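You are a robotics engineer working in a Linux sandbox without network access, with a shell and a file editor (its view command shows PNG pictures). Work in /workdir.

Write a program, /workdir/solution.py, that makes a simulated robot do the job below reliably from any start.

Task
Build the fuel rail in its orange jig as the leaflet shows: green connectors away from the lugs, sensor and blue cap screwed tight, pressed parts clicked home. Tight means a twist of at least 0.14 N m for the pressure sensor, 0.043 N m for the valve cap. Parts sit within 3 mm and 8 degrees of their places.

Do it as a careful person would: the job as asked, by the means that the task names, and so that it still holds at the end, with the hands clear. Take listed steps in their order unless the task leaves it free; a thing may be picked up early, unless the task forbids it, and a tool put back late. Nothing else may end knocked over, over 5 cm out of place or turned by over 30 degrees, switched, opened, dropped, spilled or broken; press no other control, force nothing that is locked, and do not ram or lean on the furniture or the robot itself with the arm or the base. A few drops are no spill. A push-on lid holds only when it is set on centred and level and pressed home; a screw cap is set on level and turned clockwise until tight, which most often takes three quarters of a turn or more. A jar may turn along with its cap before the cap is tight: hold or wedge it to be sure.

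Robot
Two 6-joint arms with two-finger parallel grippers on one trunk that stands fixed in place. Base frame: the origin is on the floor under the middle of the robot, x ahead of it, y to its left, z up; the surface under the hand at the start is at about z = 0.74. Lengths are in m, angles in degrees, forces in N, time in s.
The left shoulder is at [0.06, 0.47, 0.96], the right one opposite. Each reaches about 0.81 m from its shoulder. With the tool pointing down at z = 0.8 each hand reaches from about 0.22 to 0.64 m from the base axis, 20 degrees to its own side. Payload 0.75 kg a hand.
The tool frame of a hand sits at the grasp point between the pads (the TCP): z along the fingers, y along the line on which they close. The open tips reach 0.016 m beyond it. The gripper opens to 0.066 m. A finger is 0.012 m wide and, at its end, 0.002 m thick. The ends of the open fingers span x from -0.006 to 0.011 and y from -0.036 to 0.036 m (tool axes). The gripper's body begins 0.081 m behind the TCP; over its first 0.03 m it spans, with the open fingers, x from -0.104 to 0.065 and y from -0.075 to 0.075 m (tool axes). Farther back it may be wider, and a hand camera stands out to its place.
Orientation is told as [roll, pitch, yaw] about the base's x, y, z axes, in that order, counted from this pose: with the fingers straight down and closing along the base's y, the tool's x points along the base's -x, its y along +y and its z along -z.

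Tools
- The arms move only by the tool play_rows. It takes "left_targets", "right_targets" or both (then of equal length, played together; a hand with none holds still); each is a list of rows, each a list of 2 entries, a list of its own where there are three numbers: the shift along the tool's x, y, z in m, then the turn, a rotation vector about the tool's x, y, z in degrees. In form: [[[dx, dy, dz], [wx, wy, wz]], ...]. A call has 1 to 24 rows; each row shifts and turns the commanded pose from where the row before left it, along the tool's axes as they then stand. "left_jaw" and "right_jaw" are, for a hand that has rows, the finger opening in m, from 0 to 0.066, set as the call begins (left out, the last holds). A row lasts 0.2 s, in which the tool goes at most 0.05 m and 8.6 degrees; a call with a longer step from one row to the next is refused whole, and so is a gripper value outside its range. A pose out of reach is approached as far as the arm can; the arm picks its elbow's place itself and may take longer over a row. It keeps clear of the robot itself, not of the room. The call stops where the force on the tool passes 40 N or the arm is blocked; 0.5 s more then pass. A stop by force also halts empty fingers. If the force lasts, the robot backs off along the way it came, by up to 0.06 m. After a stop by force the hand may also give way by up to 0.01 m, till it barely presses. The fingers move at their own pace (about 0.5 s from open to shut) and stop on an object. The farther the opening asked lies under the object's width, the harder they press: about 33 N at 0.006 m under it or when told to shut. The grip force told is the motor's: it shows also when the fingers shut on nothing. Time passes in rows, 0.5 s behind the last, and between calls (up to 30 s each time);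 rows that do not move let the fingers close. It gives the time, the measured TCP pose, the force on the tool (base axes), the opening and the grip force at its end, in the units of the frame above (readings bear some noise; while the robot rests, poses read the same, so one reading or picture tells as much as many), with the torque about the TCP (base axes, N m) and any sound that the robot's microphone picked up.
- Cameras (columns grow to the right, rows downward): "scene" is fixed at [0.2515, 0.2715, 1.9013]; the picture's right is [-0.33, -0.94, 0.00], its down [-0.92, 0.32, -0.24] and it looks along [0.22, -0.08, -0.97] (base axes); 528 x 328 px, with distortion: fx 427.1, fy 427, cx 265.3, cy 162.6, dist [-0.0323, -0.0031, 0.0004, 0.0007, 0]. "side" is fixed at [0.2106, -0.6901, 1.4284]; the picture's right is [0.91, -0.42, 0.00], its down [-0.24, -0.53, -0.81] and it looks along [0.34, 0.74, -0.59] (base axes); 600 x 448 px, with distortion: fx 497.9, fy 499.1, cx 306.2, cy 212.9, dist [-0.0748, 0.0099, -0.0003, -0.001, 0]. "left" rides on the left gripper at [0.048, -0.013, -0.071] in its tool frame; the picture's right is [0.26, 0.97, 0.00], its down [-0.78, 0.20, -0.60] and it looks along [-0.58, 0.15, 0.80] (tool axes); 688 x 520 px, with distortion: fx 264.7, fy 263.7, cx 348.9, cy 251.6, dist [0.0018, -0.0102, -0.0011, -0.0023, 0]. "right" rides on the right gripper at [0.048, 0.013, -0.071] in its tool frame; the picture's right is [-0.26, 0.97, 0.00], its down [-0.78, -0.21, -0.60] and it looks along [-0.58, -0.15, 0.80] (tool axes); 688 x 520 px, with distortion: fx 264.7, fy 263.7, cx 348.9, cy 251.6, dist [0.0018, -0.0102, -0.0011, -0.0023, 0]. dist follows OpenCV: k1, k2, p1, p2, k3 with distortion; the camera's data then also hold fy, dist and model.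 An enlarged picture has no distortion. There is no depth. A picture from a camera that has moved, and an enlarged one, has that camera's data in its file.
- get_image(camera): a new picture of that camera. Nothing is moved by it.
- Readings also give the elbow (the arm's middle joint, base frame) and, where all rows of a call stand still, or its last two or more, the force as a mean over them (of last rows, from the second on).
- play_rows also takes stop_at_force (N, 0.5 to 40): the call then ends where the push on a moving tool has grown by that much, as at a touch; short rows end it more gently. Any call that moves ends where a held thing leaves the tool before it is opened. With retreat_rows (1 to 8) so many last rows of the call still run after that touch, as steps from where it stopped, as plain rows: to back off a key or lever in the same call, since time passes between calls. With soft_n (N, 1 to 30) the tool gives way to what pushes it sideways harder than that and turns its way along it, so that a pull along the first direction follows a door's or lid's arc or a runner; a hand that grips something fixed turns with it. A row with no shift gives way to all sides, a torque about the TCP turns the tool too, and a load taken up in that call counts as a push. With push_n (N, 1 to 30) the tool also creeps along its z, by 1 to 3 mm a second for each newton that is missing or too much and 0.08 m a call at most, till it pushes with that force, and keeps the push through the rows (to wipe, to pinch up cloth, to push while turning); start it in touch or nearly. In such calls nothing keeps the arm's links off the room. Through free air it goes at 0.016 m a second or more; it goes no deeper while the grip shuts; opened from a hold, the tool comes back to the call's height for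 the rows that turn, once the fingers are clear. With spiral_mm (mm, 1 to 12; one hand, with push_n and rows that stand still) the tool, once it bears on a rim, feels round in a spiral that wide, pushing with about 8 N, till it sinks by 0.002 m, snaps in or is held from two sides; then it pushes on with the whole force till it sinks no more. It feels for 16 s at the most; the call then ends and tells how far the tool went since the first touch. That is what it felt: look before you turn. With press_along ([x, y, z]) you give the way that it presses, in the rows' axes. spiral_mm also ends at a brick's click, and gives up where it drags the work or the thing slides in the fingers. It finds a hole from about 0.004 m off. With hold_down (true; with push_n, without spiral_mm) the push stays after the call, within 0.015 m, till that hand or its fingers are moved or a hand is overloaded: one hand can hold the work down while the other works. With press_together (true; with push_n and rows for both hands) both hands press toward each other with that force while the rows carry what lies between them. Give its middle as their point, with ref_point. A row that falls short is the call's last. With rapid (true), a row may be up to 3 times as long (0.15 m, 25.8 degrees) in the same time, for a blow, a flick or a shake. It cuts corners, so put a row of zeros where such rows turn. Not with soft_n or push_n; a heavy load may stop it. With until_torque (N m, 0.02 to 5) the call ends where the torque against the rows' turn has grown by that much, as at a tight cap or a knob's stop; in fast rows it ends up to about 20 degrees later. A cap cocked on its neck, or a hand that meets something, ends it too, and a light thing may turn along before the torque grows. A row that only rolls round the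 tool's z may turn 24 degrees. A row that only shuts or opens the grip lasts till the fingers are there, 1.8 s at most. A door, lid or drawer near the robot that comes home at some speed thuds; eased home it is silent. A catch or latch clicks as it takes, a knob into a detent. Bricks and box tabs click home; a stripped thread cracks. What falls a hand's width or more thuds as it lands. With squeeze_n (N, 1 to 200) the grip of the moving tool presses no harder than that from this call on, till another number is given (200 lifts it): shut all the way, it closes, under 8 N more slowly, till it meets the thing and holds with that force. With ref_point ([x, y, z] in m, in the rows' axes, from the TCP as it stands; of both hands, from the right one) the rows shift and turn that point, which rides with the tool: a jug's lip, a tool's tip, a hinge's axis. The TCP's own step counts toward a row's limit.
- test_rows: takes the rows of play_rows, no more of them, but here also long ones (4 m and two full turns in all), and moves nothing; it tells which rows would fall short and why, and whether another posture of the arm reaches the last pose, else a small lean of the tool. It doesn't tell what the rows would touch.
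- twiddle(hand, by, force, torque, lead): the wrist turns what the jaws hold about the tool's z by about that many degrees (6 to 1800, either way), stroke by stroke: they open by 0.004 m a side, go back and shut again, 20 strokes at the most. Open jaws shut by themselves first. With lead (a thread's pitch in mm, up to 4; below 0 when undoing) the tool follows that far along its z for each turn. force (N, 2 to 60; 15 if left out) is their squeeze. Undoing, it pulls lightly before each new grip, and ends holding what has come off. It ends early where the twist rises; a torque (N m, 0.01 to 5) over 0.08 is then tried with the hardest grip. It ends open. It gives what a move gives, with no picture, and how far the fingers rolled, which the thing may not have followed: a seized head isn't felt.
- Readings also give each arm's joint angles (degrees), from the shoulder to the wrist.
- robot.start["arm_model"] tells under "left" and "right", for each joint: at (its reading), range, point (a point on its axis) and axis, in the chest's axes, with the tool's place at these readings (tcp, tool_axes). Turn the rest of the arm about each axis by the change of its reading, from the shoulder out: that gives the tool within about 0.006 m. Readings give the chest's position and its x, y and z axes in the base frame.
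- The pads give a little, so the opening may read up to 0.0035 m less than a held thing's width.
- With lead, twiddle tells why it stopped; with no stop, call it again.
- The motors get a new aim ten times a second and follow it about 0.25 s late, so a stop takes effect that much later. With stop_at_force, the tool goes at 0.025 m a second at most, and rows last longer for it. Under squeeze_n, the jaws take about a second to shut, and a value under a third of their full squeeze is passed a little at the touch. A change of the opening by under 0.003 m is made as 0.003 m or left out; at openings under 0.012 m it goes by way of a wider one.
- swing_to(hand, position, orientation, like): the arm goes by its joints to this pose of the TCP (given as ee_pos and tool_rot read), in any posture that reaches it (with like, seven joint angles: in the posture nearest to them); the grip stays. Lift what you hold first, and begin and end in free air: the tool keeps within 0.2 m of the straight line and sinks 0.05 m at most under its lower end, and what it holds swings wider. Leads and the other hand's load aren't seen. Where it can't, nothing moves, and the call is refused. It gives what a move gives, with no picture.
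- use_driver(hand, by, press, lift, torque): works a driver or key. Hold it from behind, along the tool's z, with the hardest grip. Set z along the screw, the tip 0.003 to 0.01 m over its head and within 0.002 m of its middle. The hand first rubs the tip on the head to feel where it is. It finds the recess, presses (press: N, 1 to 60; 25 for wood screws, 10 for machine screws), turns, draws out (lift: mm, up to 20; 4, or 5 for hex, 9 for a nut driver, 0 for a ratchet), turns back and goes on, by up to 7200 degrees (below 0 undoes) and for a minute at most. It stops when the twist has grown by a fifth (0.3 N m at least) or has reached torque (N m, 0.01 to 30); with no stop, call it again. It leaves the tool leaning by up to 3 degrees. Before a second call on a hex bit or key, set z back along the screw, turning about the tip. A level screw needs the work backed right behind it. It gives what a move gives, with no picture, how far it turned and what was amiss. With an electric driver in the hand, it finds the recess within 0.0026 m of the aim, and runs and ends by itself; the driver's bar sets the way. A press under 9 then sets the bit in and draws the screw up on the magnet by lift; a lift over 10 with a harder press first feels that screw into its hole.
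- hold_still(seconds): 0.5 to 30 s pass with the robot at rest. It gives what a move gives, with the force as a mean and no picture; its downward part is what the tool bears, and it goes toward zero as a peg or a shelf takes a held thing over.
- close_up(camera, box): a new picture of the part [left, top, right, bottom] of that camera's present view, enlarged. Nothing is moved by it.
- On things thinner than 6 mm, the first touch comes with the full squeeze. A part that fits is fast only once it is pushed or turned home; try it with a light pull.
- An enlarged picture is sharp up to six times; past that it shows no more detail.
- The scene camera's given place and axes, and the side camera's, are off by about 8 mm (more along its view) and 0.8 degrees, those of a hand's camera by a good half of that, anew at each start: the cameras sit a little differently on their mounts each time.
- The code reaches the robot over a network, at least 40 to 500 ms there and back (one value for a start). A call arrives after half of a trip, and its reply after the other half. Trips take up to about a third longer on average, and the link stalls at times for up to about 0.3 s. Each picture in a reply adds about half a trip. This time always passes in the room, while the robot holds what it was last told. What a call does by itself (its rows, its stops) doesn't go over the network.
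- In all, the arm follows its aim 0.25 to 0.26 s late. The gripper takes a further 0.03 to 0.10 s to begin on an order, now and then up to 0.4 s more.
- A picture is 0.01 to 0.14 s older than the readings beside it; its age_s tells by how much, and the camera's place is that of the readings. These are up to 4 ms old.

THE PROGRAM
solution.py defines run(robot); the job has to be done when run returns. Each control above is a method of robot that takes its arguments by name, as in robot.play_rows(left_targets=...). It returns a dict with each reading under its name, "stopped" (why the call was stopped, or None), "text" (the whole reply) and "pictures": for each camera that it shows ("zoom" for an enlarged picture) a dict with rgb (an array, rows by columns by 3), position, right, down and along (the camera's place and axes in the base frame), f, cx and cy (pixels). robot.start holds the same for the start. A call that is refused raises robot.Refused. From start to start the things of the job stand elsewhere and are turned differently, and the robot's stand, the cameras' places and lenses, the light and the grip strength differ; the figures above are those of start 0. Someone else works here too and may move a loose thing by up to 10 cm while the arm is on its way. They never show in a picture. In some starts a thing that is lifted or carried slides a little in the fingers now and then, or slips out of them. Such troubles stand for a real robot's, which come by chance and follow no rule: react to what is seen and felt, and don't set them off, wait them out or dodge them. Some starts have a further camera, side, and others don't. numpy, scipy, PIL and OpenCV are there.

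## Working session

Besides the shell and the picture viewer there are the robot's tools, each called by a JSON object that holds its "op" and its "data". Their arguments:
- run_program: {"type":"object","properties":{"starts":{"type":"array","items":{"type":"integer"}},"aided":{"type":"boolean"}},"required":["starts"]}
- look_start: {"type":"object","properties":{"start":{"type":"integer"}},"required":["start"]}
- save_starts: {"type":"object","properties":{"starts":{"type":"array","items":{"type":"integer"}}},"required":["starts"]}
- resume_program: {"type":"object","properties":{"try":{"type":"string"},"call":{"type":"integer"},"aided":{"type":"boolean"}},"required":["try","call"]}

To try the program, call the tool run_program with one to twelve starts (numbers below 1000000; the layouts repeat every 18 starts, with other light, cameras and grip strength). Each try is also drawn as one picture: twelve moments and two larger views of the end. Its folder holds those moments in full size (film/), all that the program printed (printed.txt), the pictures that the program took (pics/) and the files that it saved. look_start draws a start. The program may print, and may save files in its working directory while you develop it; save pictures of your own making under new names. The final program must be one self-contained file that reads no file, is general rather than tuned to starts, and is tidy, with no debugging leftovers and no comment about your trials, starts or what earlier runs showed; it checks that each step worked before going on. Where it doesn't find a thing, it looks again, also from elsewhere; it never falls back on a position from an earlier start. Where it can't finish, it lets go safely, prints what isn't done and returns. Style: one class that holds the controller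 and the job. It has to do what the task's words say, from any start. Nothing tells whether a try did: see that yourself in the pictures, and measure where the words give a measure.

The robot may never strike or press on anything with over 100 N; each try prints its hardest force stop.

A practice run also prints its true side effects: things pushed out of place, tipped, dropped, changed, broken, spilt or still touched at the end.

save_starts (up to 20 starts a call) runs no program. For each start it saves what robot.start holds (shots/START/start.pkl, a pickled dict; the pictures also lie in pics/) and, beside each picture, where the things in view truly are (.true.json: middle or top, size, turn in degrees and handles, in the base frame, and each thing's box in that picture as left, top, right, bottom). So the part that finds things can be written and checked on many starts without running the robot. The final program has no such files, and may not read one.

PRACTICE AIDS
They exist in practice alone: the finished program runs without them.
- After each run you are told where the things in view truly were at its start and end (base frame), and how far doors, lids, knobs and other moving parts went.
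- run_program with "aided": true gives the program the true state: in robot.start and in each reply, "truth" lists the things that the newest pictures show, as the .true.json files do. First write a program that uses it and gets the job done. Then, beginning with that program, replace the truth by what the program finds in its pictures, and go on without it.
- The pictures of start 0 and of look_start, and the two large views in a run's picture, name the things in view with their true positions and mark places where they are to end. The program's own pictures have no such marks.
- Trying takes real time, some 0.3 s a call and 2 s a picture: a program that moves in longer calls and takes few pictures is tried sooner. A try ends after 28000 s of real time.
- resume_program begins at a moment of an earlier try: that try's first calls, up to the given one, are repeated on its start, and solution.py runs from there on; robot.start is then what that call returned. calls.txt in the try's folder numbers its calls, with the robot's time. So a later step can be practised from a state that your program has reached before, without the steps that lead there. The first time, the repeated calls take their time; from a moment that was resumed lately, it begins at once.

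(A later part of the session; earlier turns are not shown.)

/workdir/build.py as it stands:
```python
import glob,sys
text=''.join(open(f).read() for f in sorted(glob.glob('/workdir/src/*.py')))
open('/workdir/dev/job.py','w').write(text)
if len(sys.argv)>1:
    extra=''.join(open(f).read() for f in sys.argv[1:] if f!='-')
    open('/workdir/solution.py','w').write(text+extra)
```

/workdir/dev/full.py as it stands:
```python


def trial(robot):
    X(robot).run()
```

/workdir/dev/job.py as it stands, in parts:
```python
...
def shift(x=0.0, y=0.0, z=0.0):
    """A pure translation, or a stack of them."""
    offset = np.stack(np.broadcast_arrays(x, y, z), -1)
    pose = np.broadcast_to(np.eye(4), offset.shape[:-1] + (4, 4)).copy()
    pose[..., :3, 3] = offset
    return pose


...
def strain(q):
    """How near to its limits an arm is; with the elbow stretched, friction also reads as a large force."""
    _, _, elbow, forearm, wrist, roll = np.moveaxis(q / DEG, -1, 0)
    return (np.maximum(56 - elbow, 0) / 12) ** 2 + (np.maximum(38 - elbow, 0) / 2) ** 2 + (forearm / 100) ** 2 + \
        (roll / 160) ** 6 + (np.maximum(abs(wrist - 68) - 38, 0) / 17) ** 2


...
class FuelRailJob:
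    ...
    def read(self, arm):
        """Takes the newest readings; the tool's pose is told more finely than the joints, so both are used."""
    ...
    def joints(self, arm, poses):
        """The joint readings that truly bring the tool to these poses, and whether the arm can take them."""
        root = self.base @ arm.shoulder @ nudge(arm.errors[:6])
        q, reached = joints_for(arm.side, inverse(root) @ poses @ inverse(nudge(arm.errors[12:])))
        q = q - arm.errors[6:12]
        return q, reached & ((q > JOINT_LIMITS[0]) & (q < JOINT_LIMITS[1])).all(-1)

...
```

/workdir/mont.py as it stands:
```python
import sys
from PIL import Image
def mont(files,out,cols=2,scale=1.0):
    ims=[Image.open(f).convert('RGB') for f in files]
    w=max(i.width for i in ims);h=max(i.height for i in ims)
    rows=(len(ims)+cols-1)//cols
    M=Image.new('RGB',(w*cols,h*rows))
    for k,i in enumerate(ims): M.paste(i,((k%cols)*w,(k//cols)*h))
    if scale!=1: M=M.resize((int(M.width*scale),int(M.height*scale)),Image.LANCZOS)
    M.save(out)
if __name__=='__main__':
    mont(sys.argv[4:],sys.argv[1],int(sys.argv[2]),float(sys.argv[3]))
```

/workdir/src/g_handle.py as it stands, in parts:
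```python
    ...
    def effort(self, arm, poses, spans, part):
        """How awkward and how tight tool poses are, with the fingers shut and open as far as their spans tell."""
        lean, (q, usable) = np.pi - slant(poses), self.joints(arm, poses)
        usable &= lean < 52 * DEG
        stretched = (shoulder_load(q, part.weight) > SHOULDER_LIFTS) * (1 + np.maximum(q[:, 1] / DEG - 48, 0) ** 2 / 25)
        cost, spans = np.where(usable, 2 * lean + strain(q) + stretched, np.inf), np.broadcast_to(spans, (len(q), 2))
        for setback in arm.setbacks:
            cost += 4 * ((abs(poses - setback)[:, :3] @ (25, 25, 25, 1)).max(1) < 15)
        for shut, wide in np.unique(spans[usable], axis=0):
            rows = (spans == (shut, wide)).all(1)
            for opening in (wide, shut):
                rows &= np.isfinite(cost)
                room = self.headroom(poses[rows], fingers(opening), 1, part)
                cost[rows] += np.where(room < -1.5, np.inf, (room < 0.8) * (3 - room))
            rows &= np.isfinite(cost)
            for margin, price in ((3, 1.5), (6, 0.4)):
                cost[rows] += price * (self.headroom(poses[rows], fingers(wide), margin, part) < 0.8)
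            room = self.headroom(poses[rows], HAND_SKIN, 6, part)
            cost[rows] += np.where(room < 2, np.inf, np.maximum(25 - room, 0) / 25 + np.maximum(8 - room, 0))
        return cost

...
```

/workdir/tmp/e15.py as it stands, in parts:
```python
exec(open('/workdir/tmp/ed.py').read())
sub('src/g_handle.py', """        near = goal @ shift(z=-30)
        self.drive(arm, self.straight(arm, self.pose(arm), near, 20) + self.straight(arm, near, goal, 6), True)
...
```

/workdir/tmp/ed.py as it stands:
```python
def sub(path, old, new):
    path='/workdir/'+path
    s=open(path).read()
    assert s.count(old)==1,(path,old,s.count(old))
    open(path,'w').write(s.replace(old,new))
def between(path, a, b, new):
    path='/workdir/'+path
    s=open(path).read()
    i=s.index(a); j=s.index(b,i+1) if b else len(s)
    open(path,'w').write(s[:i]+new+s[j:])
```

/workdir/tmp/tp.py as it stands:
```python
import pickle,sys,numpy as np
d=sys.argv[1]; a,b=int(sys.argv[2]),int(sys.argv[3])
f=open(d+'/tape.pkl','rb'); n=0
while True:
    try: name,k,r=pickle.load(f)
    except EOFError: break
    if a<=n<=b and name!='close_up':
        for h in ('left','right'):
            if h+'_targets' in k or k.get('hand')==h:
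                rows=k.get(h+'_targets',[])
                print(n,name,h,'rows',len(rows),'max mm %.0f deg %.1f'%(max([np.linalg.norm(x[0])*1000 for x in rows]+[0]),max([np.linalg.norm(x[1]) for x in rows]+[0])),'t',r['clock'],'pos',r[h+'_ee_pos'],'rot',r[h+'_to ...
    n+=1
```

```bash
cd /workdir && cat > tmp/e1.py <<'EOF'
exec(open('/workdir/tmp/ed.py').read())
sub('src/g_handle.py', """        cost, spans = np.where(usable, 2 * lean + strain(q) + stretched, np.inf), np.broadcast_to(spans, (len(q), 2))
""", """        strained = np.maximum(strain(q), strain(self.joints(arm, shift(z=25) @ poses)[0]))
        cost, spans = np.where(usable, 2 * lean + strained + stretched, np.inf), np.broadcast_to(spans, (len(q), 2))
""")
EOF
python3 tmp/e1.py && python3 build.py && cat tmp/sim.py | head -150
```

```text
"""Ideal-physics planner check: python3 tmp/sim.py [-v] seeds...  (seeds < 18: real layouts)"""
import sys; ARGS=sys.argv[1:]; sys.argv=['x']
exec(open('/workdir/tmp/bench.py').read())
VERBOSE='-v' in ARGS
REAL={}
def real(S):
    d,n0,n=survey_state(S); return d+'/state%04d.pkl'%n[-1]
class Sim(FuelRailJob):
    restore=classmethod(Dev.restore.__func__)
    def log(self,*a):
        self.events.append(' '.join(map(str,a)))
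        if VERBOSE: print('   ',*a,flush=True)
    def anchor(self,arm): pass
    def call(self,*a,**k): pass
    def send(self,arm,aims,**k): return True
    def aims(self,arm,path,push=0.0):
        arm.q=path[-1]; return path,0
    def drive(self,arm,path,exact=False):
        path=self.spared(arm,path)
        poses=np.array([self.pose(arm,q) for q in path])
        bad=[q for q in path if ((q<JOINT_LIMITS[0]-4*DEG)|(q>JOINT_LIMITS[1]+4*DEG)).any()]
        if bad: self.warn.append('limit %s %s'%(sys._getframe(1).f_code.co_name,(bad[0]/DEG).round()))
        jump=abs(np.diff([arm.q]+list(path),axis=0)).max()/DEG
        if arm.held and arm.held.kind=='rail' and jump>12: self.warn.append('jump %.0f %s'%(jump,sys._getframe(1).f_code.co_name))
        room=self.headroom(poses,HAND_SKIN,1).min()
        if room<0: self.warn.append('hand hits %s %.0f %s'%(sys._getframe(1).f_code.co_name,room,self.events[-1:]))
        if sys._getframe(1).f_code.co_name=='travel':
            rooms=self.headroom(poses,self.riders(arm),1); room=rooms.min(); k=rooms.argmin()
            if room<0 and not (arm.held and arm.held.kind=='bush' and k>=len(poses)-2):
                pts=carried(poses[k],self.riders(arm)); j=(pts[:,2]-self.heights(pts,1)).argmin()
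                self.warn.append('travel hits %.0f %s row %d/%d at %s rider %s'%(room,self.events[-1:],k,len(poses),r1(pts[j]),r1(self.riders(arm)[j])))
        arm.q=path[-1]; self.moves+=1
        return True
    def move(self,arm,goal,step=20.0,exact=False):
        ok=super().move(arm,goal,step,exact)
        e=np.linalg.norm((self.pose(arm)-goal)[:3,3])
        if exact and e>2: self.warn.append('short %s %.0f'%(sys._getframe(1).f_code.co_name,e))
        return ok
    def grip(self,arm,opening,**k):
        arm.jaw=opening; arm.opening=opening if opening else self.width
    def picture(self,arm,*a,**k): return Record(pose=self.pose(arm)@arm.camera)
    def follow(self,view,shape,pose,doubt,blockers): return Record(pose=np.reshape(pose,(-1,4,4))[0],merit=0.8)
    def survey(self,*a): self.log('survey')
    def close_on(self,arm,part,grasp,pose):
        g=grasps_of(part.kind); self.width=g.widths[grasp]
        self.log('close',part.kind,arm.name,r1(pose[:3,3]),'w',g.widths[grasp],'end',g.ends[grasp],'lean',round(g.leans[grasp]/DEG))
        self.grips+=1
        return super().close_on(arm,part,grasp,pose)
    def push(self,arm,goal,point,depth,most):
        self.move(arm,goal,5,True); self.clicked=most>9; self.log('push',arm.name,(arm.q/DEG).round(),'load %.2f'%shoulder_load(arm.q,4.0)); self.lanes+=['seat %s %s %.2f'%(arm.name[0],(arm.q/DEG).round().astype(int).tolist(),shoulder_load(arm.q,4.0))]*(len(self.lanes)<9 and arm.held is not None and arm.held.kind=='rail'); return 0.0
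    def bear(self,*a): pass
    def covered(self,*a): return 0.0
    def look_for(self,part): self.log('look_for',part.kind,r1(part.pose[:3,3]),(self.arms[1].q/DEG).round())
    def shove(self,part):
        self.log('SHOVE',part.kind,r1(part.pose[:3,3]),'room %.1f'%self.room_at(part)); self.warn.append('shove '+part.kind); super().shove(part)
    def tucked(self,arm,shoulder):
        path=super().tucked(arm,shoulder)
        if path is None: self.warn.append('no tuck')
        else:
            rolls=[slant(self.pose(arm,q)@arm.held.in_hand)/DEG for q in path]
            self.lanes.append('%s %s(%.2f)->%s load %.2f roll %.0f max %.0f n%d'%(arm.name[0],(arm.q/DEG).round().astype(int).tolist(),shoulder_load(arm.q,4.0),(path[-1]/DEG).round().astype(int).tolist(),shoulder_load(path[-1],4.0),rolls[-1],max(rolls),len(path))); self.log('tuck',self.lanes[-1])
        return path
    def plan_cant(self,step):
        s=super().plan_cant(step)
        if s is not None: self.log('cant',r1(s[:3,2]),r1(slant(s)/DEG))
        return s
    def travel(self,arm,goal,exact=False,alone=True):
        ok=super().travel(arm,goal,exact,alone)
        e=np.linalg.norm((self.pose(arm)-goal)[:3,3])
        if e>4 and sys._getframe(1).f_code.co_name!='hand_over': self.warn.append('travel short %s %.0f'%(sys._getframe(1).f_code.co_name,e))
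        return ok
    def screw(self,arm,step,seat,height):
        a,b=self.spin_range(arm,seat); self.log('range',round((a-b)/DEG))
        if a-b<85*DEG: self.warn.append('small range %d'%((a-b)/DEG))
        return True
    def inspect(self,arm,step):
        return Record(pose=step.seat,merit=0.8)
    def put_down(self,arm,fitting):
        part=arm.held; r=super().put_down(arm,fitting); self.log('put',r,None if part.pose is None else r1(part.pose[:3,3])); return r
    def set_aside(self,part):
        self.log('ASIDE',part.kind,r1(part.pose[:3,3])); self.asides+=1; return super().set_aside(part)
    def perform(self,step):
        self.log('STEP',step.kind,step.seat[:2,3]); g=self.grips; ok=super().perform(step)
        if step.kind=='rail': self.rail_grips=sum(e.startswith('close rail') for e in self.events)
        return ok
def layout(seed):
    r=R(); r.start=pickle.load(open(os.path.dirname(real(0))+'/tape.pkl','rb'))[2]
    job=Sim.restore(r,real(seed%18))
    if not REAL:
        REAL.update(pickle.load(open('/workdir/tmp/real.pkl','rb')) if os.path.exists('/workdir/tmp/real.pkl') else {})
    if not REAL:
        for S in range(18):
            for p in offline(real(S)).parts:
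                if p.pose is not None: REAL.setdefault(p.kind,[]).append(p.pose)
        pickle.dump(REAL,open('/workdir/tmp/real.pkl','wb'))
    rng=np.random.default_rng(seed)
    if seed==10: [p for p in job.parts if p.pose is None][0].pose=shift(-24,91,8.9)@turn('z',1.5)@turn('y',np.pi/2)
    if seed>=18:
        for p in job.parts: p.pose=None
        for p in job.parts:
            for _ in range(1000):
                pose=REAL[p.kind][rng.integers(len(REAL[p.kind]))].copy()
                mid=carried(pose,p.drawing.middle); s=15 if p.kind=='rail' else 40
                yaw=rng.normal(0,0.08)+np.pi*(rng.random()<0.2) if p.kind=='rail' else rng.uniform(0,7)
                pose=shift(*(mid[:2]+rng.normal(0,s,2)))@turn('z',yaw)@shift(*-mid[:2])@pose
                pts=carried(pose,p.drawing.skin); low=pts[:,2].min()
                g=job.ground(carried(pose,p.drawing.middle)); pose=shift(z=g-low)@pose; pts=carried(pose,p.drawing.skin)
                if (job.heights(pts,3)<=g).all() and job.on_bench(pts,25).all() and min(np.linalg.norm(job.shoulder(a)[:2]-pose[:2,3]) for a in job.arms)<740:
                    p.pose=pose; break
    job.events,job.warn,job.moves,job.grips,job.asides,job.rail_grips=[],[],0,0,0,0
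    job.get_ready=lambda: True; job.lanes=[]
    if '-r' in ARGS: job.perform=lambda step,f=job.perform: f(step) and False
    for a in job.arms: a.held=None
    return job
if ARGS and ARGS[-1].isdigit():
  import io,contextlib
  for seed in [int(a) for a in ARGS if a.isdigit()]:
    job=layout(seed); t=time.process_time(); out=io.StringIO()
    with contextlib.redirect_stdout(sys.stdout if VERBOSE else out):
        try: job.run()
        except Exception: print(traceback.format_exc()[-700:])
    left=[s for s in job.steps if not s.done]
    print(seed,'OK' if not left else 'FAIL at %s %s'%(left[0].kind,left[0].seat[:2,3]),'%.0fs'%(time.process_time()-t),'grips',job.grips,'rail',job.rail_grips,'asides',job.asides,job.warn[:4],job.lanes,out.getvalue() if 'Error' in out.getvalue() else '',flush=True)
```

```bash
cd /workdir && python3 build.py dev/harness.py dev/common.py dev/full.py && rm -rf src_bak6 && cp -r src src_bak6 && free -m && df -h /workdir | tail -1
```

```text
               total        used        free      shared  buff/cache   available
Mem:            3984         317        3404          13         515        3667
Swap:              0           0           0
/dev/vda        252G   11G   71G  13% /
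```

{"op": "run_program", "data": {"starts": [45,63,65,83,52,70,54,20,23]}}

```text
start 45: the program ran to its end; ended at 1436 s after 749 calls; force stops 0; side effects: none; picture: runs/055_start45/film.png
truly, at the start (base frame, m): fuel rail middle [0.628, 0.07, 0.769], turned -100.0 degrees; cushion ring middle [0.374, 0.533, 0.745], turned -67.0 degrees; nozzle cap middle [0.329, 0.337, 0.749], turned -116.0 degrees; cushion ring middle [0.758, 0.55, 0.745], turned -1.0 degrees; nozzle cap middle [0.305, 0.3, 0.749], turned 164.0 degrees; cushion ring middle [0.681, 0.596, 0.745], turned -180.0 degrees; nozzle cap middle [0.326, 0.412, 0.749], turned 170.0 degrees; cushion ring middle [0.34, 0.16, 0.745], turned 161.0 degrees; nozzle cap middle [0.414, 0.34, 0.749], turned 99.0 degrees; fuel injector middle [0.683, 0.338, 0.748], turned -60.0 degrees; fuel injector middle [0.488, 0.155, 0.756], turned 73.0 degrees; fuel injector middle [0.713, 0.477, 0.748], turned -40.0 degrees; fuel injector middle [0.296, 0.46, 0.748], turned 165.0 degrees; pressure sensor middle [0.522, -0.029, 0.76], turned 95.0 degrees; pulse damper middle [0.603, -0.147, 0.756], turned -161.0 degrees; mounting bush middle [0.708, -0.196, 0.749], turned 57.0 degrees
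truly, at the end (base frame, m): fuel rail middle [0.518, 0.101, 0.795], turned -90.0 degrees; cushion ring middle [0.374, 0.533, 0.745], turned -67.0 degrees; nozzle cap middle [0.329, 0.337, 0.749], turned -116.0 degrees; cushion ring middle [0.758, 0.55, 0.745], turned -1.0 degrees; nozzle cap middle [0.305, 0.3, 0.749], turned 164.0 degrees; cushion ring middle [0.681, 0.596, 0.745], turned -180.0 degrees; nozzle cap middle [0.326, 0.412, 0.749], turned 170.0 degrees; cushion ring middle [0.34, 0.16, 0.745], turned 161.0 degrees; nozzle cap middle [0.414, 0.34, 0.749], turned 99.0 degrees; fuel injector middle [0.683, 0.338, 0.748], turned -60.0 degrees; fuel injector middle [0.398, 0.117, 0.748], turned 69.0 degrees; fuel injector middle [0.713, 0.477, 0.748], turned -40.0 degrees; fuel injector middle [0.296, 0.46, 0.748], turned 165.0 degrees; pressure sensor middle [0.505, 0.101, 0.808], turned -180.0 degrees; pulse damper middle [0.505, 0.008, 0.801], turned -17.0 degrees; mounting bush middle [0.528, 0.007, 0.784], turned 14.0 degrees
Not done: bush, injector, injector, injector, injector, ring, ring, ring, ring, nozzle cap, nozzle cap, nozzle cap, nozzle cap.

start 63: the program ran to its end; ended at 1445 s after 734 calls; force stops 0; side effects: none; picture: runs/055_start63/film.png
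truly, at the start (base frame, m): fuel rail middle [0.628, 0.07, 0.769], turned -100.0 degrees; cushion ring middle [0.374, 0.533, 0.745], turned -67.0 degrees; nozzle cap middle [0.329, 0.337, 0.749], turned -116.0 degrees; cushion ring middle [0.758, 0.55, 0.745], turned -1.0 degrees; nozzle cap middle [0.305, 0.3, 0.749], turned 164.0 degrees; cushion ring middle [0.68, 0.597, 0.745], turned -180.0 degrees; nozzle cap middle [0.326, 0.412, 0.749], turned 170.0 degrees; cushion ring middle [0.34, 0.16, 0.745], turned 161.0 degrees; nozzle cap middle [0.413, 0.34, 0.749], turned 99.0 degrees; fuel injector middle [0.683, 0.338, 0.748], turned -60.0 degrees; fuel injector middle [0.488, 0.155, 0.756], turned 73.0 degrees; fuel injector middle [0.713, 0.477, 0.748], turned -40.0 degrees; fuel injector middle [0.296, 0.46, 0.748], turned 165.0 degrees; pressure sensor middle [0.522, -0.029, 0.76], turned 95.0 degrees; pulse damper middle [0.603, -0.147, 0.756], turned -161.0 degrees; mounting bush middle [0.708, -0.196, 0.749], turned 57.0 degrees
truly, at the end (base frame, m): fuel rail middle [0.518, 0.1, 0.795], turned -90.0 degrees; cushion ring middle [0.374, 0.533, 0.745], turned -67.0 degrees; nozzle cap middle [0.329, 0.337, 0.749], turned -116.0 degrees; cushion ring middle [0.758, 0.55, 0.745], turned -1.0 degrees; nozzle cap middle [0.305, 0.3, 0.749], turned 164.0 degrees; cushion ring middle [0.68, 0.597, 0.745], turned -180.0 degrees; nozzle cap middle [0.326, 0.412, 0.749], turned 170.0 degrees; cushion ring middle [0.34, 0.16, 0.745], turned 161.0 degrees; nozzle cap middle [0.413, 0.34, 0.749], turned 99.0 degrees; fuel injector middle [0.683, 0.338, 0.748], turned -60.0 degrees; fuel injector middle [0.409, 0.057, 0.748], turned 67.0 degrees; fuel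 injector middle [0.713, 0.477, 0.748], turned -40.0 degrees; fuel injector middle [0.296, 0.46, 0.748], turned 165.0 degrees; pressure sensor middle [0.505, 0.1, 0.808], turned -179.0 degrees; pulse damper middle [0.505, 0.007, 0.801], turned -18.0 degrees; mounting bush middle [0.776, -0.242, 0.749], turned -22.0 degrees
Not done: bush, injector, injector, injector, injector, ring, ring, ring, ring, nozzle cap, nozzle cap, nozzle cap, nozzle cap.

start 65: the program ran to its end; ended at 1924 s after 997 calls; force stops 0; side effects: none; picture: runs/055_start65/film.png
truly, at the start (base frame, m): fuel rail middle [0.602, 0.027, 0.769], turned -84.0 degrees; cushion ring middle [0.596, 0.443, 0.745], turned -53.0 degrees; nozzle cap middle [0.482, 0.544, 0.749], turned -52.0 degrees; cushion ring middle [0.683, 0.382, 0.745], turned 48.0 degrees; nozzle cap middle [0.602, 0.292, 0.749], turned -56.0 degrees; cushion ring middle [0.35, 0.167, 0.745], turned 157.0 degrees; nozzle cap middle [0.259, 0.295, 0.749], turned -12.0 degrees; cushion ring middle [0.667, 0.46, 0.745], turned 8.0 degrees; nozzle cap middle [0.359, 0.396, 0.749], turned 179.0 degrees; fuel injector middle [0.495, 0.248, 0.756], turned 0.0 degrees; fuel injector middle [0.329, 0.287, 0.748], turned 119.0 degrees; fuel injector middle [0.446, 0.402, 0.748], turned 94.0 degrees; fuel injector middle [0.711, 0.377, 0.754], turned -10.0 degrees; pressure sensor middle [0.441, -0.191, 0.752], turned 38.0 degrees; pulse damper middle [0.633, -0.272, 0.756], turned -61.0 degrees; mounting bush middle [0.52, -0.189, 0.749], turned -1.0 degrees
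truly, at the end (base frame, m): fuel rail middle [0.468, 0.049, 0.795], turned -90.0 degrees; cushion ring middle [0.456, 0.096, 0.847], turned -88.0 degrees; nozzle cap middle [0.455, 0.189, 0.861], turned -80.0 degrees; cushion ring middle [0.454, -0.09, 0.847], turned -57.0 degrees; nozzle cap middle [0.455, 0.003, 0.861], turned -86.0 degrees; cushion ring middle [0.455, 0.188, 0.847], turned -165.0 degrees; nozzle cap middle [0.455, -0.09, 0.861], turned -72.0 degrees; cushion ring middle [0.455, 0.003, 0.847], turned -45.0 degrees; nozzle cap middle [0.455, 0.096, 0.861], turned -154.0 degrees; fuel injector middle [0.445, 0.003, 0.826], turned -91.0 degrees; fuel injector middle [0.445, 0.096, 0.826], turned -90.0 degrees; fuel injector middle [0.446, 0.189, 0.826], turned -89.0 degrees; fuel injector middle [0.445, -0.089, 0.826], turned -93.0 degrees; pressure sensor middle [0.455, 0.049, 0.808], turned -75.0 degrees; pulse damper middle [0.455, -0.044, 0.801], turned 73.0 degrees; mounting bush middle [0.481, 0.142, 0.779], turned 9.0 degrees
The fuel rail is built.

start 83: the program ran to its end; ended at 1783 s after 942 calls; force stops 0; side effects: none; picture: runs/055_start83/film.png
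truly, at the start (base frame, m): fuel rail middle [0.602, 0.027, 0.769], turned -84.0 degrees; cushion ring middle [0.596, 0.443, 0.745], turned -53.0 degrees; nozzle cap middle [0.482, 0.544, 0.749], turned -52.0 degrees; cushion ring middle [0.683, 0.382, 0.745], turned 48.0 degrees; nozzle cap middle [0.602, 0.292, 0.749], turned -56.0 degrees; cushion ring middle [0.35, 0.167, 0.745], turned 157.0 degrees; nozzle cap middle [0.259, 0.295, 0.749], turned -12.0 degrees; cushion ring middle [0.667, 0.46, 0.745], turned 8.0 degrees; nozzle cap middle [0.359, 0.396, 0.749], turned 179.0 degrees; fuel injector middle [0.495, 0.248, 0.756], turned 0.0 degrees; fuel injector middle [0.329, 0.287, 0.748], turned 119.0 degrees; fuel injector middle [0.446, 0.402, 0.748], turned 94.0 degrees; fuel injector middle [0.711, 0.377, 0.754], turned -10.0 degrees; pressure sensor middle [0.441, -0.191, 0.752], turned 38.0 degrees; pulse damper middle [0.633, -0.272, 0.756], turned -61.0 degrees; mounting bush middle [0.52, -0.189, 0.749], turned -1.0 degrees
truly, at the end (base frame, m): fuel rail middle [0.468, 0.05, 0.795], turned -90.0 degrees; cushion ring middle [0.455, 0.189, 0.847], turned -72.0 degrees; nozzle cap middle [0.454, 0.189, 0.861], turned -82.0 degrees; cushion ring middle [0.455, -0.09, 0.847], turned -57.0 degrees; nozzle cap middle [0.454, 0.003, 0.861], turned -86.0 degrees; cushion ring middle [0.455, 0.096, 0.847], turned 180.0 degrees; nozzle cap middle [0.455, -0.09, 0.861], turned -55.0 degrees; cushion ring middle [0.455, 0.003, 0.847], turned -45.0 degrees; nozzle cap middle [0.455, 0.097, 0.861], turned -152.0 degrees; fuel injector middle [0.445, 0.003, 0.826], turned -91.0 degrees; fuel injector middle [0.445, 0.189, 0.826], turned -90.0 degrees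; fuel injector middle [0.445, 0.096, 0.826], turned -90.0 degrees; fuel injector middle [0.445, -0.09, 0.826], turned -90.0 degrees; pressure sensor middle [0.455, 0.05, 0.808], turned -60.0 degrees; pulse damper middle [0.455, -0.043, 0.801], turned -16.0 degrees; mounting bush middle [0.481, 0.143, 0.779], turned -169.0 degrees
The fuel rail is built.

start 52: the program ran to its end; ended at 1496 s after 720 calls; force stops 0; side effects: none; picture: runs/055_start52/film.png
truly, at the start (base frame, m): fuel rail middle [0.608, -0.188, 0.769], turned -88.0 degrees; cushion ring middle [0.669, 0.199, 0.745], turned -151.0 degrees; nozzle cap middle [0.551, 0.028, 0.749], turned -4.0 degrees; cushion ring middle [0.375, 0.163, 0.745], turned 105.0 degrees; nozzle cap middle [0.288, 0.213, 0.749], turned 156.0 degrees; cushion ring middle [0.53, -0.104, 0.745], turned 89.0 degrees; nozzle cap middle [0.433, 0.033, 0.749], turned 139.0 degrees; cushion ring middle [0.437, 0.173, 0.745], turned -125.0 degrees; nozzle cap middle [0.408, -0.033, 0.749], turned 18.0 degrees; fuel injector middle [0.688, 0.107, 0.748], turned -15.0 degrees; fuel injector middle [0.613, 0.154, 0.748], turned 103.0 degrees; fuel injector middle [0.496, -0.23, 0.756], turned -80.0 degrees; fuel injector middle [0.356, -0.143, 0.748], turned -178.0 degrees; pressure sensor middle [0.572, -0.556, 0.752], turned -16.0 degrees; pulse damper middle [0.631, -0.576, 0.756], turned 58.0 degrees; mounting bush middle [0.554, -0.443, 0.749], turned -11.0 degrees
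truly, at the end (base frame, m): fuel rail middle [0.468, -0.2, 0.795], turned -90.0 degrees; cushion ring middle [0.326, -0.115, 0.745], turned 155.0 degrees; nozzle cap middle [0.552, 0.027, 0.749], turned -4.0 degrees; cushion ring middle [0.375, 0.163, 0.745], turned 105.0 degrees; nozzle cap middle [0.288, 0.213, 0.749], turned 156.0 degrees; cushion ring middle [0.531, -0.104, 0.745], turned 90.0 degrees; nozzle cap middle [0.433, 0.033, 0.749], turned 139.0 degrees; cushion ring middle [0.437, 0.173, 0.745], turned -125.0 degrees; nozzle cap middle [0.408, -0.033, 0.749], turned 18.0 degrees; fuel injector middle [0.69, 0.077, 0.748], turned -29.0 degrees; fuel injector middle [0.445, -0.154, 0.826], turned -90.0 degrees; fuel injector middle [0.445, -0.061, 0.826], turned -90.0 degrees; fuel injector middle [0.445, -0.247, 0.826], turned -90.0 degrees; pressure sensor middle [0.455, -0.2, 0.808], turned 110.0 degrees; pulse damper middle [0.455, -0.293, 0.801], turned 133.0 degrees; mounting bush middle [0.481, -0.107, 0.779], turned -169.0 degrees
Not done: injector, ring, ring, ring, ring, nozzle cap, nozzle cap, nozzle cap, nozzle cap.

start 70: the program ran to its end; ended at 2329 s after 1061 calls; force stops 0; side effects: none; picture: runs/055_start70/film.png
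truly, at the start (base frame, m): fuel rail middle [0.608, -0.188, 0.769], turned -88.0 degrees; cushion ring middle [0.669, 0.199, 0.745], turned -151.0 degrees; nozzle cap middle [0.551, 0.028, 0.749], turned -4.0 degrees; cushion ring middle [0.375, 0.163, 0.745], turned 105.0 degrees; nozzle cap middle [0.288, 0.213, 0.749], turned 156.0 degrees; cushion ring middle [0.53, -0.104, 0.745], turned 89.0 degrees; nozzle cap middle [0.433, 0.033, 0.749], turned 139.0 degrees; cushion ring middle [0.437, 0.173, 0.745], turned -125.0 degrees; nozzle cap middle [0.408, -0.033, 0.749], turned 18.0 degrees; fuel injector middle [0.688, 0.107, 0.748], turned -15.0 degrees; fuel injector middle [0.613, 0.154, 0.748], turned 103.0 degrees; fuel injector middle [0.496, -0.23, 0.756], turned -80.0 degrees; fuel injector middle [0.356, -0.143, 0.748], turned -178.0 degrees; pressure sensor middle [0.572, -0.556, 0.752], turned -16.0 degrees; pulse damper middle [0.631, -0.576, 0.756], turned 58.0 degrees; mounting bush middle [0.554, -0.443, 0.749], turned -11.0 degrees
truly, at the end (base frame, m): fuel rail middle [0.468, -0.201, 0.795], turned -90.0 degrees; cushion ring middle [0.455, -0.061, 0.847], turned -136.0 degrees; nozzle cap middle [0.454, -0.247, 0.861], turned -63.0 degrees; cushion ring middle [0.455, -0.247, 0.847], turned 101.0 degrees; nozzle cap middle [0.454, -0.062, 0.861], turned 126.0 degrees; cushion ring middle [0.454, -0.34, 0.847], turned 138.0 degrees; nozzle cap middle [0.454, -0.155, 0.861], turned 110.0 degrees; cushion ring middle [0.455, -0.154, 0.847], turned -178.0 degrees; nozzle cap middle [0.454, -0.34, 0.861], turned -49.0 degrees; fuel injector middle [0.445, -0.34, 0.826], turned -90.0 degrees; fuel injector middle [0.445, -0.061, 0.826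], turned -90.0 degrees; fuel injector middle [0.445, -0.247, 0.826], turned -90.0 degrees; fuel injector middle [0.445, -0.154, 0.826], turned -90.0 degrees; pressure sensor middle [0.455, -0.201, 0.808], turned 63.0 degrees; pulse damper middle [0.455, -0.294, 0.801], turned 148.0 degrees; mounting bush middle [0.481, -0.108, 0.779], turned -113.0 degrees
The fuel rail is built.

start 54: the program ran to its end; ended at 2107 s after 983 calls; force stops 0; side effects: none; picture: runs/055_start54/film.png
truly, at the start (base frame, m): fuel rail middle [0.651, 0.078, 0.769], turned -92.0 degrees; cushion ring middle [0.419, 0.633, 0.745], turned -69.0 degrees; nozzle cap middle [0.299, 0.193, 0.749], turned 174.0 degrees; cushion ring middle [0.304, 0.501, 0.745], turned -59.0 degrees; nozzle cap middle [0.716, 0.389, 0.749], turned -104.0 degrees; cushion ring middle [0.407, 0.38, 0.745], turned 162.0 degrees; nozzle cap middle [0.467, 0.475, 0.749], turned -146.0 degrees; cushion ring middle [0.359, 0.268, 0.745], turned 109.0 degrees; nozzle cap middle [0.678, 0.458, 0.749], turned 116.0 degrees; fuel injector middle [0.4, 0.185, 0.748], turned 147.0 degrees; fuel injector middle [0.495, 0.054, 0.756], turned 116.0 degrees; fuel injector middle [0.598, 0.461, 0.748], turned 35.0 degrees; fuel injector middle [0.419, 0.126, 0.748], turned -84.0 degrees; pressure sensor middle [0.621, -0.342, 0.752], turned -95.0 degrees; pulse damper middle [0.577, 0.14, 0.756], turned -104.0 degrees; mounting bush middle [0.612, -0.294, 0.749], turned -178.0 degrees
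truly, at the end (base frame, m): fuel rail middle [0.518, 0.101, 0.795], turned -90.0 degrees; cushion ring middle [0.505, 0.241, 0.847], turned -109.0 degrees; nozzle cap middle [0.299, 0.193, 0.749], turned 174.0 degrees; cushion ring middle [0.502, 0.056, 0.865], turned 152.0 degrees; nozzle cap middle [0.716, 0.389, 0.749], turned -104.0 degrees; cushion ring middle [0.504, 0.147, 0.847], turned -168.0 degrees; nozzle cap middle [0.467, 0.475, 0.749], turned -146.0 degrees; cushion ring middle [0.504, 0.054, 0.847], turned 12.0 degrees; nozzle cap middle [0.678, 0.458, 0.749], turned 116.0 degrees; fuel injector middle [0.495, 0.147, 0.826], turned -90.0 degrees; fuel injector middle [0.495, 0.24, 0.826], turned -90.0 degrees; fuel injector middle [0.495, 0.054, 0.826], turned -90.0 degrees; fuel injector middle [0.495, -0.039, 0.826], turned -90.0 degrees; pressure sensor middle [0.505, 0.101, 0.808], turned -15.0 degrees; pulse damper middle [0.505, 0.008, 0.801], turned -75.0 degrees; mounting bush middle [0.531, 0.008, 0.779], turned -132.0 degrees
Not done: ring, nozzle cap, nozzle cap, nozzle cap, nozzle cap.

start 20: the program ran to its end; ended at 2095 s after 961 calls; force stops 0; side effects: none; picture: runs/055_start20/film.png
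truly, at the start (base frame, m): fuel rail middle [0.322, -0.128, 0.769], turned 83.0 degrees; cushion ring middle [0.51, 0.439, 0.745], turned 75.0 degrees; nozzle cap middle [0.483, 0.305, 0.749], turned 152.0 degrees; cushion ring middle [0.376, 0.104, 0.745], turned 160.0 degrees; nozzle cap middle [0.543, 0.284, 0.749], turned 179.0 degrees; cushion ring middle [0.568, 0.39, 0.745], turned 162.0 degrees; nozzle cap middle [0.396, 0.183, 0.749], turned 133.0 degrees; cushion ring middle [0.647, 0.279, 0.745], turned -80.0 degrees; nozzle cap middle [0.616, 0.357, 0.749], turned 0.0 degrees; fuel injector middle [0.477, -0.069, 0.756], turned -174.0 degrees; fuel injector middle [0.46, 0.432, 0.748], turned -29.0 degrees; fuel injector middle [0.32, 0.215, 0.748], turned -167.0 degrees; fuel injector middle [0.521, 0.069, 0.754], turned -6.0 degrees; pressure sensor middle [0.512, -0.225, 0.76], turned 141.0 degrees; pulse damper middle [0.707, -0.382, 0.756], turned 86.0 degrees; mounting bush middle [0.462, 0.002, 0.757], turned -146.0 degrees
truly, at the end (base frame, m): fuel rail middle [0.468, -0.05, 0.795], turned -90.0 degrees; cushion ring middle [0.455, 0.09, 0.847], turned 86.0 degrees; nozzle cap middle [0.454, -0.096, 0.861], turned 78.0 degrees; cushion ring middle [0.455, -0.096, 0.847], turned 117.0 degrees; nozzle cap middle [0.455, -0.189, 0.861], turned 134.0 degrees; cushion ring middle [0.455, -0.003, 0.847], turned 135.0 degrees; nozzle cap middle [0.455, 0.089, 0.861], turned 176.0 degrees; cushion ring middle [0.456, -0.189, 0.847], turned -158.0 degrees; nozzle cap middle [0.455, -0.003, 0.861], turned -30.0 degrees; fuel injector middle [0.445, 0.09, 0.826], turned -90.0 degrees; fuel injector middle [0.445, -0.003, 0.826], turned -89.0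 degrees; fuel injector middle [0.445, -0.096, 0.826], turned -90.0 degrees; fuel injector middle [0.445, -0.189, 0.826], turned -90.0 degrees; pressure sensor middle [0.455, -0.05, 0.808], turned 106.0 degrees; pulse damper middle [0.455, -0.143, 0.801], turned 179.0 degrees; mounting bush middle [0.481, -0.143, 0.779], turned -146.0 degrees
The fuel rail is built.

start 23: the program ran to its end; ended at 1949 s after 919 calls; force stops 0; side effects: none; picture: runs/055_start23/film.png
truly, at the start (base frame, m): fuel rail middle [0.66, 0.145, 0.769], turned -89.0 degrees; cushion ring middle [0.346, 0.194, 0.745], turned 117.0 degrees; nozzle cap middle [0.36, 0.453, 0.749], turned 93.0 degrees; cushion ring middle [0.284, 0.483, 0.745], turned 124.0 degrees; nozzle cap middle [0.427, 0.256, 0.749], turned -19.0 degrees; cushion ring middle [0.574, 0.038, 0.745], turned 4.0 degrees; nozzle cap middle [0.602, 0.254, 0.749], turned -172.0 degrees; cushion ring middle [0.378, 0.522, 0.745], turned 110.0 degrees; nozzle cap middle [0.525, 0.34, 0.749], turned -120.0 degrees; fuel injector middle [0.615, 0.446, 0.748], turned 127.0 degrees; fuel injector middle [0.613, 0.497, 0.748], turned -67.0 degrees; fuel injector middle [0.701, 0.545, 0.748], turned -60.0 degrees; fuel injector middle [0.699, 0.404, 0.751], turned 28.0 degrees; pressure sensor middle [0.41, 0.036, 0.752], turned -100.0 degrees; pulse damper middle [0.553, -0.059, 0.764], turned 43.0 degrees; mounting bush middle [0.421, -0.111, 0.749], turned 61.0 degrees
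truly, at the end (base frame, m): fuel rail middle [0.518, 0.101, 0.795], turned -90.0 degrees; cushion ring middle [0.505, 0.24, 0.847], turned 164.0 degrees; nozzle cap middle [0.505, 0.24, 0.861], turned 124.0 degrees; cushion ring middle [0.505, -0.039, 0.847], turned 45.0 degrees; nozzle cap middle [0.504, -0.039, 0.861], turned -79.0 degrees; cushion ring middle [0.505, 0.055, 0.847], turned -13.0 degrees; nozzle cap middle [0.505, 0.054, 0.861], turned -172.0 degrees; cushion ring middle [0.504, 0.147, 0.847], turned 117.0 degrees; nozzle cap middle [0.504, 0.148, 0.861], turned -90.0 degrees; fuel injector middle [0.495, 0.147, 0.826], turned -90.0 degrees; fuel injector middle [0.495, 0.24, 0.826], turned -90.0 degrees; fuel injector middle [0.495, 0.054, 0.826], turned -90.0 degrees; fuel injector middle [0.495, -0.039, 0.826], turned -90.0 degrees; pressure sensor middle [0.505, 0.101, 0.808], turned 180.0 degrees; pulse damper middle [0.505, 0.008, 0.801], turned 115.0 degrees; mounting bush middle [0.531, 0.194, 0.779], turned 12.0 degrees
The fuel rail is built.
```

```bash
cd /workdir; for d in runs/055_*; do echo -n "$d: "; grep -E "checkpoint|Traceback|Error|stopped" $d/log.txt | awk '{printf "%s %s %s %s| ", $1,$5,$6,$7}' | sed 's/ DONE//g'; echo; done
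```

```text
runs/055_start20: #108 survey  | #164 rail | #192 inlet cap| #240 damper | #317 row 15 (left| #330 valve cap| #464 sensor | #507 bush | #547 bush | #579 injector | #624 injector | #671 injector | #718 injector | #741 ring | #766 ring | #800 ring | #841 ring | #862 nozzle cap| #883 nozzle cap| #919 nozzle cap| #960 nozzle cap| 
runs/055_start23: #106 survey  | #179 rail | #202 inlet cap| #230 damper | #310 valve cap| #413 sensor | #447 bush | #500 bush | #546 injector | #596 injector | #643 injector | #690 injector | #718 ring | #742 ring | #765 ring | #802 ring | #829 nozzle cap| #851 nozzle cap| #875 nozzle cap| #918 nozzle cap| 
runs/055_start45: #111 survey  | #162 survey  | #207 row 11 (left| #241 rail | #263 inlet cap| #298 damper | #378 valve cap| #468 sensor | #509 bush | #748 bush FAILED | 
runs/055_start52: #108 survey  | #127 row 11 (right| #176 rail | #197 inlet cap| #225 damper | #310 valve cap| #440 sensor | #492 bush | #544 bush | #578 injector | #616 injector | #672 injector | #719 injector FAILED | 
runs/055_start54: #102 survey  | #144 rail | #171 inlet cap| #195 damper | #273 valve cap| #363 sensor | #405 bush | #465 bush | #500 injector | #549 injector | #604 injector | #655 injector | #681 ring | #703 ring | #720 row 3 (left| #830 ring | #982 ring FAILED | 
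runs/055_start63: #105 survey  | #142 row 6 (left| #194 rail | #221 inlet cap| #260 damper | #281 row 10 (left| #409 valve cap| #502 sensor | #546 bush | #732 bush FAILED | 
runs/055_start65: #107 survey  | #157 survey  | #198 rail | #223 inlet cap| #230 row 8 (right| #270 damper | #345 row 17 (left| #351 row 24 (left| #357 row 24 (left| #363 row 24 (left| #398 valve cap| #498 sensor | #539 bush | #598 bush | #644 injector | #693 injector | #731 injector | #768 injector | #793 ring | #818 ring | #844 ring | #885 ring | #911 nozzle cap| #939 nozzle cap| #960 nozzle cap| #996 nozzle cap| 
runs/055_start70: #110 survey  | #116 row 6 (right| #158 rail | #183 inlet cap| #214 damper | #276 valve cap| #394 sensor | #454 bush | #507 bush | #544 injector | #593 injector | #644 injector | #695 injector | #717 ring | #767 ring | #788 row 6 (right| #844 ring | #897 ring | #938 nozzle cap| #981 nozzle cap| #1021 nozzle cap| #1060 nozzle cap| 
runs/055_start83: #107 survey  | #140 rail | #166 inlet cap| #191 damper | #270 valve cap| #380 sensor | #424 bush | #491 bush | #544 injector | #591 injector | #629 injector | #637 row 5 (left| #655 row 5 (left| #724 injector | #750 ring | #773 ring | #797 ring | #837 ring | #862 nozzle cap| #883 nozzle cap| #905 nozzle cap| #940 nozzle cap| 
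```

```bash
cd /workdir && awk '/STEP bush/{n++} n>=2' runs/055_start45/log.txt | cut -c1-230 | head -90
```

```text
#509 t=1041 cpu=139 STEP bush [93. 26.]
#509 t=1041 cpu=141   cant [-0.3  0.1  0.9] 20.0
#509 t=1041 cpu=141 SHOVE bush [286.6 208.8   9. ] room inf
#512 t=1059 cpu=147   follow bush f0512_42.jpg merit 0.77 [-0.3 -0.2  0.5] [-0.7  0.1 -0.2]
#518 t=1072 cpu=147 LOST bush
#518 t=1072 cpu=147 survey [317.5  202.49   0.  ] 73.76017805117361
#524 t=1077 cpu=148 views 4
#524 t=1077 cpu=148 surveyed; missing [] rss 479 131
#524 t=1077 cpu=148 shoved (array([301.6, 216.6,   8.9]), 'room 6.3')
#524 t=1077 cpu=149 take bush [301.6 216.6   8.9] tilt 94
#526 t=1082 cpu=149   follow bush f0526_43.jpg merit 0.81 [ 0.4 -0.5  1.3] [-2.8 -2.9 -2.1]
#529 t=1087 cpu=149   close_on right w 17.8 end 0 lean -40 open 16.5 [-0.2  0.5] q [ 13.  67.  48.  56.  37. -80.]
#532 t=1099 cpu=154   follow bush f0532_44.jpg merit 0.68 [ 0.  -0.4 -0.2] [ 0.7 -0.4  0.9]
#536 t=1107 cpu=154 put down True [  64.  -243.7    9.2]
#536 t=1107 cpu=155 take bush [  64.  -243.7    9.2] tilt 90
#539 t=1115 cpu=155   follow bush f0539_45.jpg merit 0.80 [-0.8 -1.  -0.3] [-0.  -0.6 -0.7]
#542 t=1120 cpu=155   close_on right w 9.8 end 1 lean 90 open 8.4 [-0.1 -1.4] q [ 68.  54.  62.  -0.  66. 102.]
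#543 t=1122 cpu=156 meeting cost 9.8 fitting 7.8
#547 t=1131 cpu=156   follow bush f0547_46.jpg merit 0.71 [-1.3  1.9 -0.8] [-0.5 -0.2  0. ]
#550 t=1136 cpu=156   close_on left w 17.8 end 0 lean 20 open 16.5 [0.2 0.8] q [ 39.  37.  84.  57.  82. -67.]
#552 t=1140 cpu=156 handed [True, False] [16.5, 18.5]
#556 t=1151 cpu=156   follow bush f0556_47.jpg merit 0.82 [ 0.2 -0.9 -0. ] [ 0.1  0.5 -0.1]
#556 t=1151 cpu=156   follow rail f0556_48.jpg merit 0.72 [-0.9 -0.   0.3] [-0.1  0.1 -0. ]
#569 t=1167 cpu=156   push left at [-0.3  0.8  7.3] 3:2.0 3:-0.5 3:-1.3 5:-1.3 no click [-0.2 -0.2 -0.7] open 16.5 q [45. 60. 42. -2. 56. 61.]
#574 t=1175 cpu=157   look_at bush left covered [0.46 0.08] -> 0.00
#575 t=1175 cpu=157   follow rail f0575_49.jpg merit 0.80 [-0.8  0.   0.3] [-0.   0.1  0.1]
#575 t=1175 cpu=157   follow bush f0575_50.jpg merit 0.23 [-1.1 -3.8 -2.8] [-36.3 -38.7 113.4]
#575 t=1175 cpu=157   inspect 0.23 [ 6.3 -1.5  0.4] lean 44.3 spin -12.4
#576 t=1178 cpu=157   look_at bush left covered [0.   0.08] -> 0.00
#577 t=1178 cpu=158   follow rail f0577_51.jpg merit 0.81 [-0.7  0.5  0. ] [ 0. -0. -0.]
#577 t=1178 cpu=158   follow bush f0577_52.jpg merit 0.27 [-0.3 -2.3 -0.1] [ 28.8 -19.2 -67.4]
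#577 t=1178 cpu=158   inspect 0.27 [ 5.2 -0.1  1.7] lean 32.6 spin 151.5
#578 t=1180 cpu=158   look_at bush left covered [0.   0.08] -> 0.00
#579 t=1180 cpu=158   follow rail f0579_53.jpg merit 0.80 [-0.8  0.2  0.3] [0.  0.1 0.1]
#579 t=1180 cpu=159   follow bush f0579_54.jpg merit 0.24 [-1.5 -2.2 -2.2] [ -5.9 -26.9 132.4]
#579 t=1180 cpu=159   inspect 0.24 [ 0.9  1.1 -1.4] lean 21.8 spin 0.9
#579 t=1180 cpu=159 LOST bush
#579 t=1180 cpu=159 survey [93. 26.  0.] 73.76017805117361
#585 t=1186 cpu=159 views 4
#585 t=1186 cpu=160 surveyed; missing ['bush'] rss 479 131
#585 t=1186 cpu=160 survey [93. 26.  0.] 173.76017805117363
#595 t=1202 cpu=161 views 6
#595 t=1202 cpu=163 surveyed; missing ['bush'] rss 479 131
#596 t=1207 cpu=163   look_at bush right covered [0.15 0.  ] -> 0.00
#597 t=1207 cpu=164   follow rail f0597_55.jpg merit 0.77 [-0.3  0.   0.2] [-0.   0.   0.1]
#597 t=1207 cpu=164   follow bush f0597_56.jpg merit 0.34 [ 0.8 -3.6  1. ] [26.6  9.3 -9.9]
#597 t=1207 cpu=164   inspect 0.34 [-0.5  1.4  2.3] lean 28.1 spin -9.9
#597 t=1207 cpu=164 survey None 2000.0
#647 t=1274 cpu=167 views 32
#647 t=1274 cpu=176 surveyed; missing ['bush'] rss 506 139
#647 t=1274 cpu=176 survey None 2000.0
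#698 t=1351 cpu=179 views 32
#698 t=1351 cpu=187 surveyed; missing ['bush'] rss 519 139
#698 t=1351 cpu=187 survey None 2000.0
#748 t=1423 cpu=190 views 32
#748 t=1423 cpu=198 surveyed; missing ['bush'] rss 519 139
#748 t=1423 cpu=198 checkpoint bush FAILED
```

```bash
cd /workdir && awk '/STEP bush/{n++} n>=2' runs/055_start63/log.txt | cut -c1-230 | head -70
```

```text
#546 t=1135 cpu=134 STEP bush [93. 26.]
#546 t=1135 cpu=136   cant [-0.3  0.   0.9] 20.0
#546 t=1135 cpu=136 SHOVE bush [285.6 208.3  11. ] room inf
#549 t=1153 cpu=142   follow bush f0549_49.jpg merit 0.71 [ 0.2 -0.1 -0.2] [-2.2 -3.3 -2.6]
#555 t=1165 cpu=142 LOST bush
#555 t=1165 cpu=142 survey [317.4  202.79   0.  ] 73.76017805117361
#561 t=1171 cpu=142 views 4
#561 t=1171 cpu=143 surveyed; missing [] rss 472 131
#561 t=1171 cpu=143 shoved (array([300.8, 218. ,   8.4]), 'room inf')
#561 t=1171 cpu=143 SHOVE bush [300.8 218.    8.4] room inf
#563 t=1181 cpu=149   follow bush f0563_50.jpg merit 0.77 [ 0.4 -1.   1.1] [-1.6 -3.4  1.5]
#569 t=1194 cpu=149 LOST bush
#569 t=1194 cpu=149 survey [330.33 201.59   0.  ] 73.76017805117361
#575 t=1199 cpu=149 views 4
#575 t=1199 cpu=150 surveyed; missing ['bush'] rss 472 131
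#575 t=1199 cpu=150 survey [330.33 201.59   0.  ] 173.76017805117363
#584 t=1210 cpu=151 views 6
#584 t=1210 cpu=152 surveyed; missing ['bush'] rss 472 131
#584 t=1210 cpu=152 shoved None
#584 t=1210 cpu=152 survey None 2000.0
#634 t=1281 cpu=155 views 32
#634 t=1281 cpu=162 surveyed; missing ['bush'] rss 502 140
#634 t=1281 cpu=162 survey None 2000.0
#684 t=1357 cpu=165 views 32
#684 t=1357 cpu=172 surveyed; missing ['bush'] rss 506 140
#684 t=1357 cpu=172 survey None 2000.0
#732 t=1434 cpu=175 views 30
#732 t=1434 cpu=181 surveyed; missing ['bush'] rss 506 140
#732 t=1434 cpu=181 checkpoint bush FAILED
```

```bash
cd /workdir && python3 mont.py tmp/m.png 3 0.7 runs/055_start45/f0556_47.jpg runs/055_start45/f0575_50.jpg runs/055_start45/f0577_52.jpg runs/055_start45/f0579_54.jpg runs/055_start45/f0597_56.jpg runs/055_start45/f0547_46.jpg; python3 tmp/tp.py runs/055_start45 556 574 | cut -c1-200
```

```text
557 swing_to left rows 0 max mm 0 deg 0.0 t 1151.9 pos [0.5314, 0.0105, 0.8255] rot [-17.3, -12.8, 16.9] w 0.0165 ff 33.3 F [0.9, -0.4, -0.3]  
558 play_rows left rows 6 max mm 34 deg 2.7 t 1153.7 pos [0.5291, 0.0122, 0.8094] rot [-17.7, -12.0, 17.0] w 0.0165 ff 33.4 F [-10.8, 11.1, 0.4]  
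559 play_rows left rows 3 max mm 25 deg 1.5 t 1154.9 pos [0.5294, 0.0116, 0.819] rot [-17.9, -12.3, 16.7] w 0.0165 ff 33.3 F [4.6, -4.8, -0.6]  
560 swing_to left rows 0 max mm 0 deg 0.0 t 1155.7 pos [0.5297, 0.0112, 0.8193] rot [-18.0, -12.4, 16.7] w 0.0165 ff 33.1 F [5.2, -5.8, 0.0]  
561 play_rows left rows 6 max mm 18 deg 1.5 t 1157.5 pos [0.529, 0.0123, 0.8102] rot [-17.6, -12.3, 17.1] w 0.0165 ff 32.8 F [-5.4, 5.9, -0.2]  
562 play_rows left rows 3 max mm 24 deg 1.4 t 1158.7 pos [0.5295, 0.0111, 0.8197] rot [-17.8, -12.2, 17.0] w 0.0165 ff 33.3 F [8.5, -8.8, 0.5]  
563 swing_to left rows 0 max mm 0 deg 0.0 t 1159.5 pos [0.5295, 0.0111, 0.8197] rot [-17.8, -12.2, 17.0] w 0.0165 ff 33.7 F [9.4, -8.5, 1.2]  
564 play_rows left rows 6 max mm 33 deg 2.6 t 1161.3 pos [0.5303, 0.0116, 0.8153] rot [-18.0, -12.5, 17.0] w 0.0165 ff 32.7 F [-15.3, 16.7, -1.1]  
565 play_rows left rows 3 max mm 22 deg 2.2 t 1162.5 pos [0.5288, 0.0117, 0.8099] rot [-17.6, -11.9, 16.6] w 0.0165 ff 33.1 F [-11.4, 12.0, 4.3]  
566 play_rows left rows 3 max mm 11 deg 1.4 t 1163.8 pos [0.5293, 0.0115, 0.8075] rot [-17.8, -12.3, 17.1] w 0.0165 ff 32.9 F [9.8, -10.2, 1.5]  
567 play_rows left rows 3 max mm 18 deg 1.4 t 1165.0 pos [0.5296, 0.0111, 0.8067] rot [-17.9, -12.4, 16.7] w 0.0165 ff 33.2 F [9.3, -9.1, 9.6]  
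568 play_rows left rows 3 max mm 5 deg 0.5 t 1166.2 pos [0.5296, 0.0114, 0.8066] rot [-18.1, -12.0, 17.2] w 0.0165 ff 33.1 F [-18.8, 18.5, 8.7]  
569 swing_to left rows 0 max mm 0 deg 0.0 t 1167.0 pos [0.5295, 0.0116, 0.8072] rot [-18.0, -11.9, 17.2] w 0.0165 ff 32.6 F [-18.3, 16.4, -0.1]  
570 play_rows left rows 1 max mm 0 deg 0.0 t 1168.3 pos [0.5299, 0.0109, 0.8072] rot [-18.3, -12.0, 17.3] w 0.0235 ff 0.0 F [13.0, -13.5, -1.0]  
571 play_rows left rows 5 max mm 14 deg 1.2 t 1169.9 pos [0.5329, 0.0065, 0.8086] rot [-18.3, -12.3, 17.4] w 0.0235 ff 0.1 F [18.1, -15.4, -0.6]  
572 play_rows left rows 1 max mm 0 deg 0.0 t 1170.7 pos [0.5327, 0.0066, 0.8081] rot [-18.2, -12.3, 17.4] w 0.0235 ff 0.0 F [16.3, -17.2, -0.1]  
573 play_rows left rows 5 max mm 23 deg 1.3 t 1172.3 pos [0.5243, 0.0153, 0.8385] rot [-18.2, -12.5, 17.3] w 0.0235 ff 0.0 F [12.2, -12.3, -0.9]  
574 play_rows left rows 10 max mm 43 deg 6.9 t 1175.1 pos [0.5547, 0.0562, 0.8419] rot [-32.6, -10.7, -7.5] w 0.0235 ff 0.0 F [4.8, -2.1, -0.3]  
```

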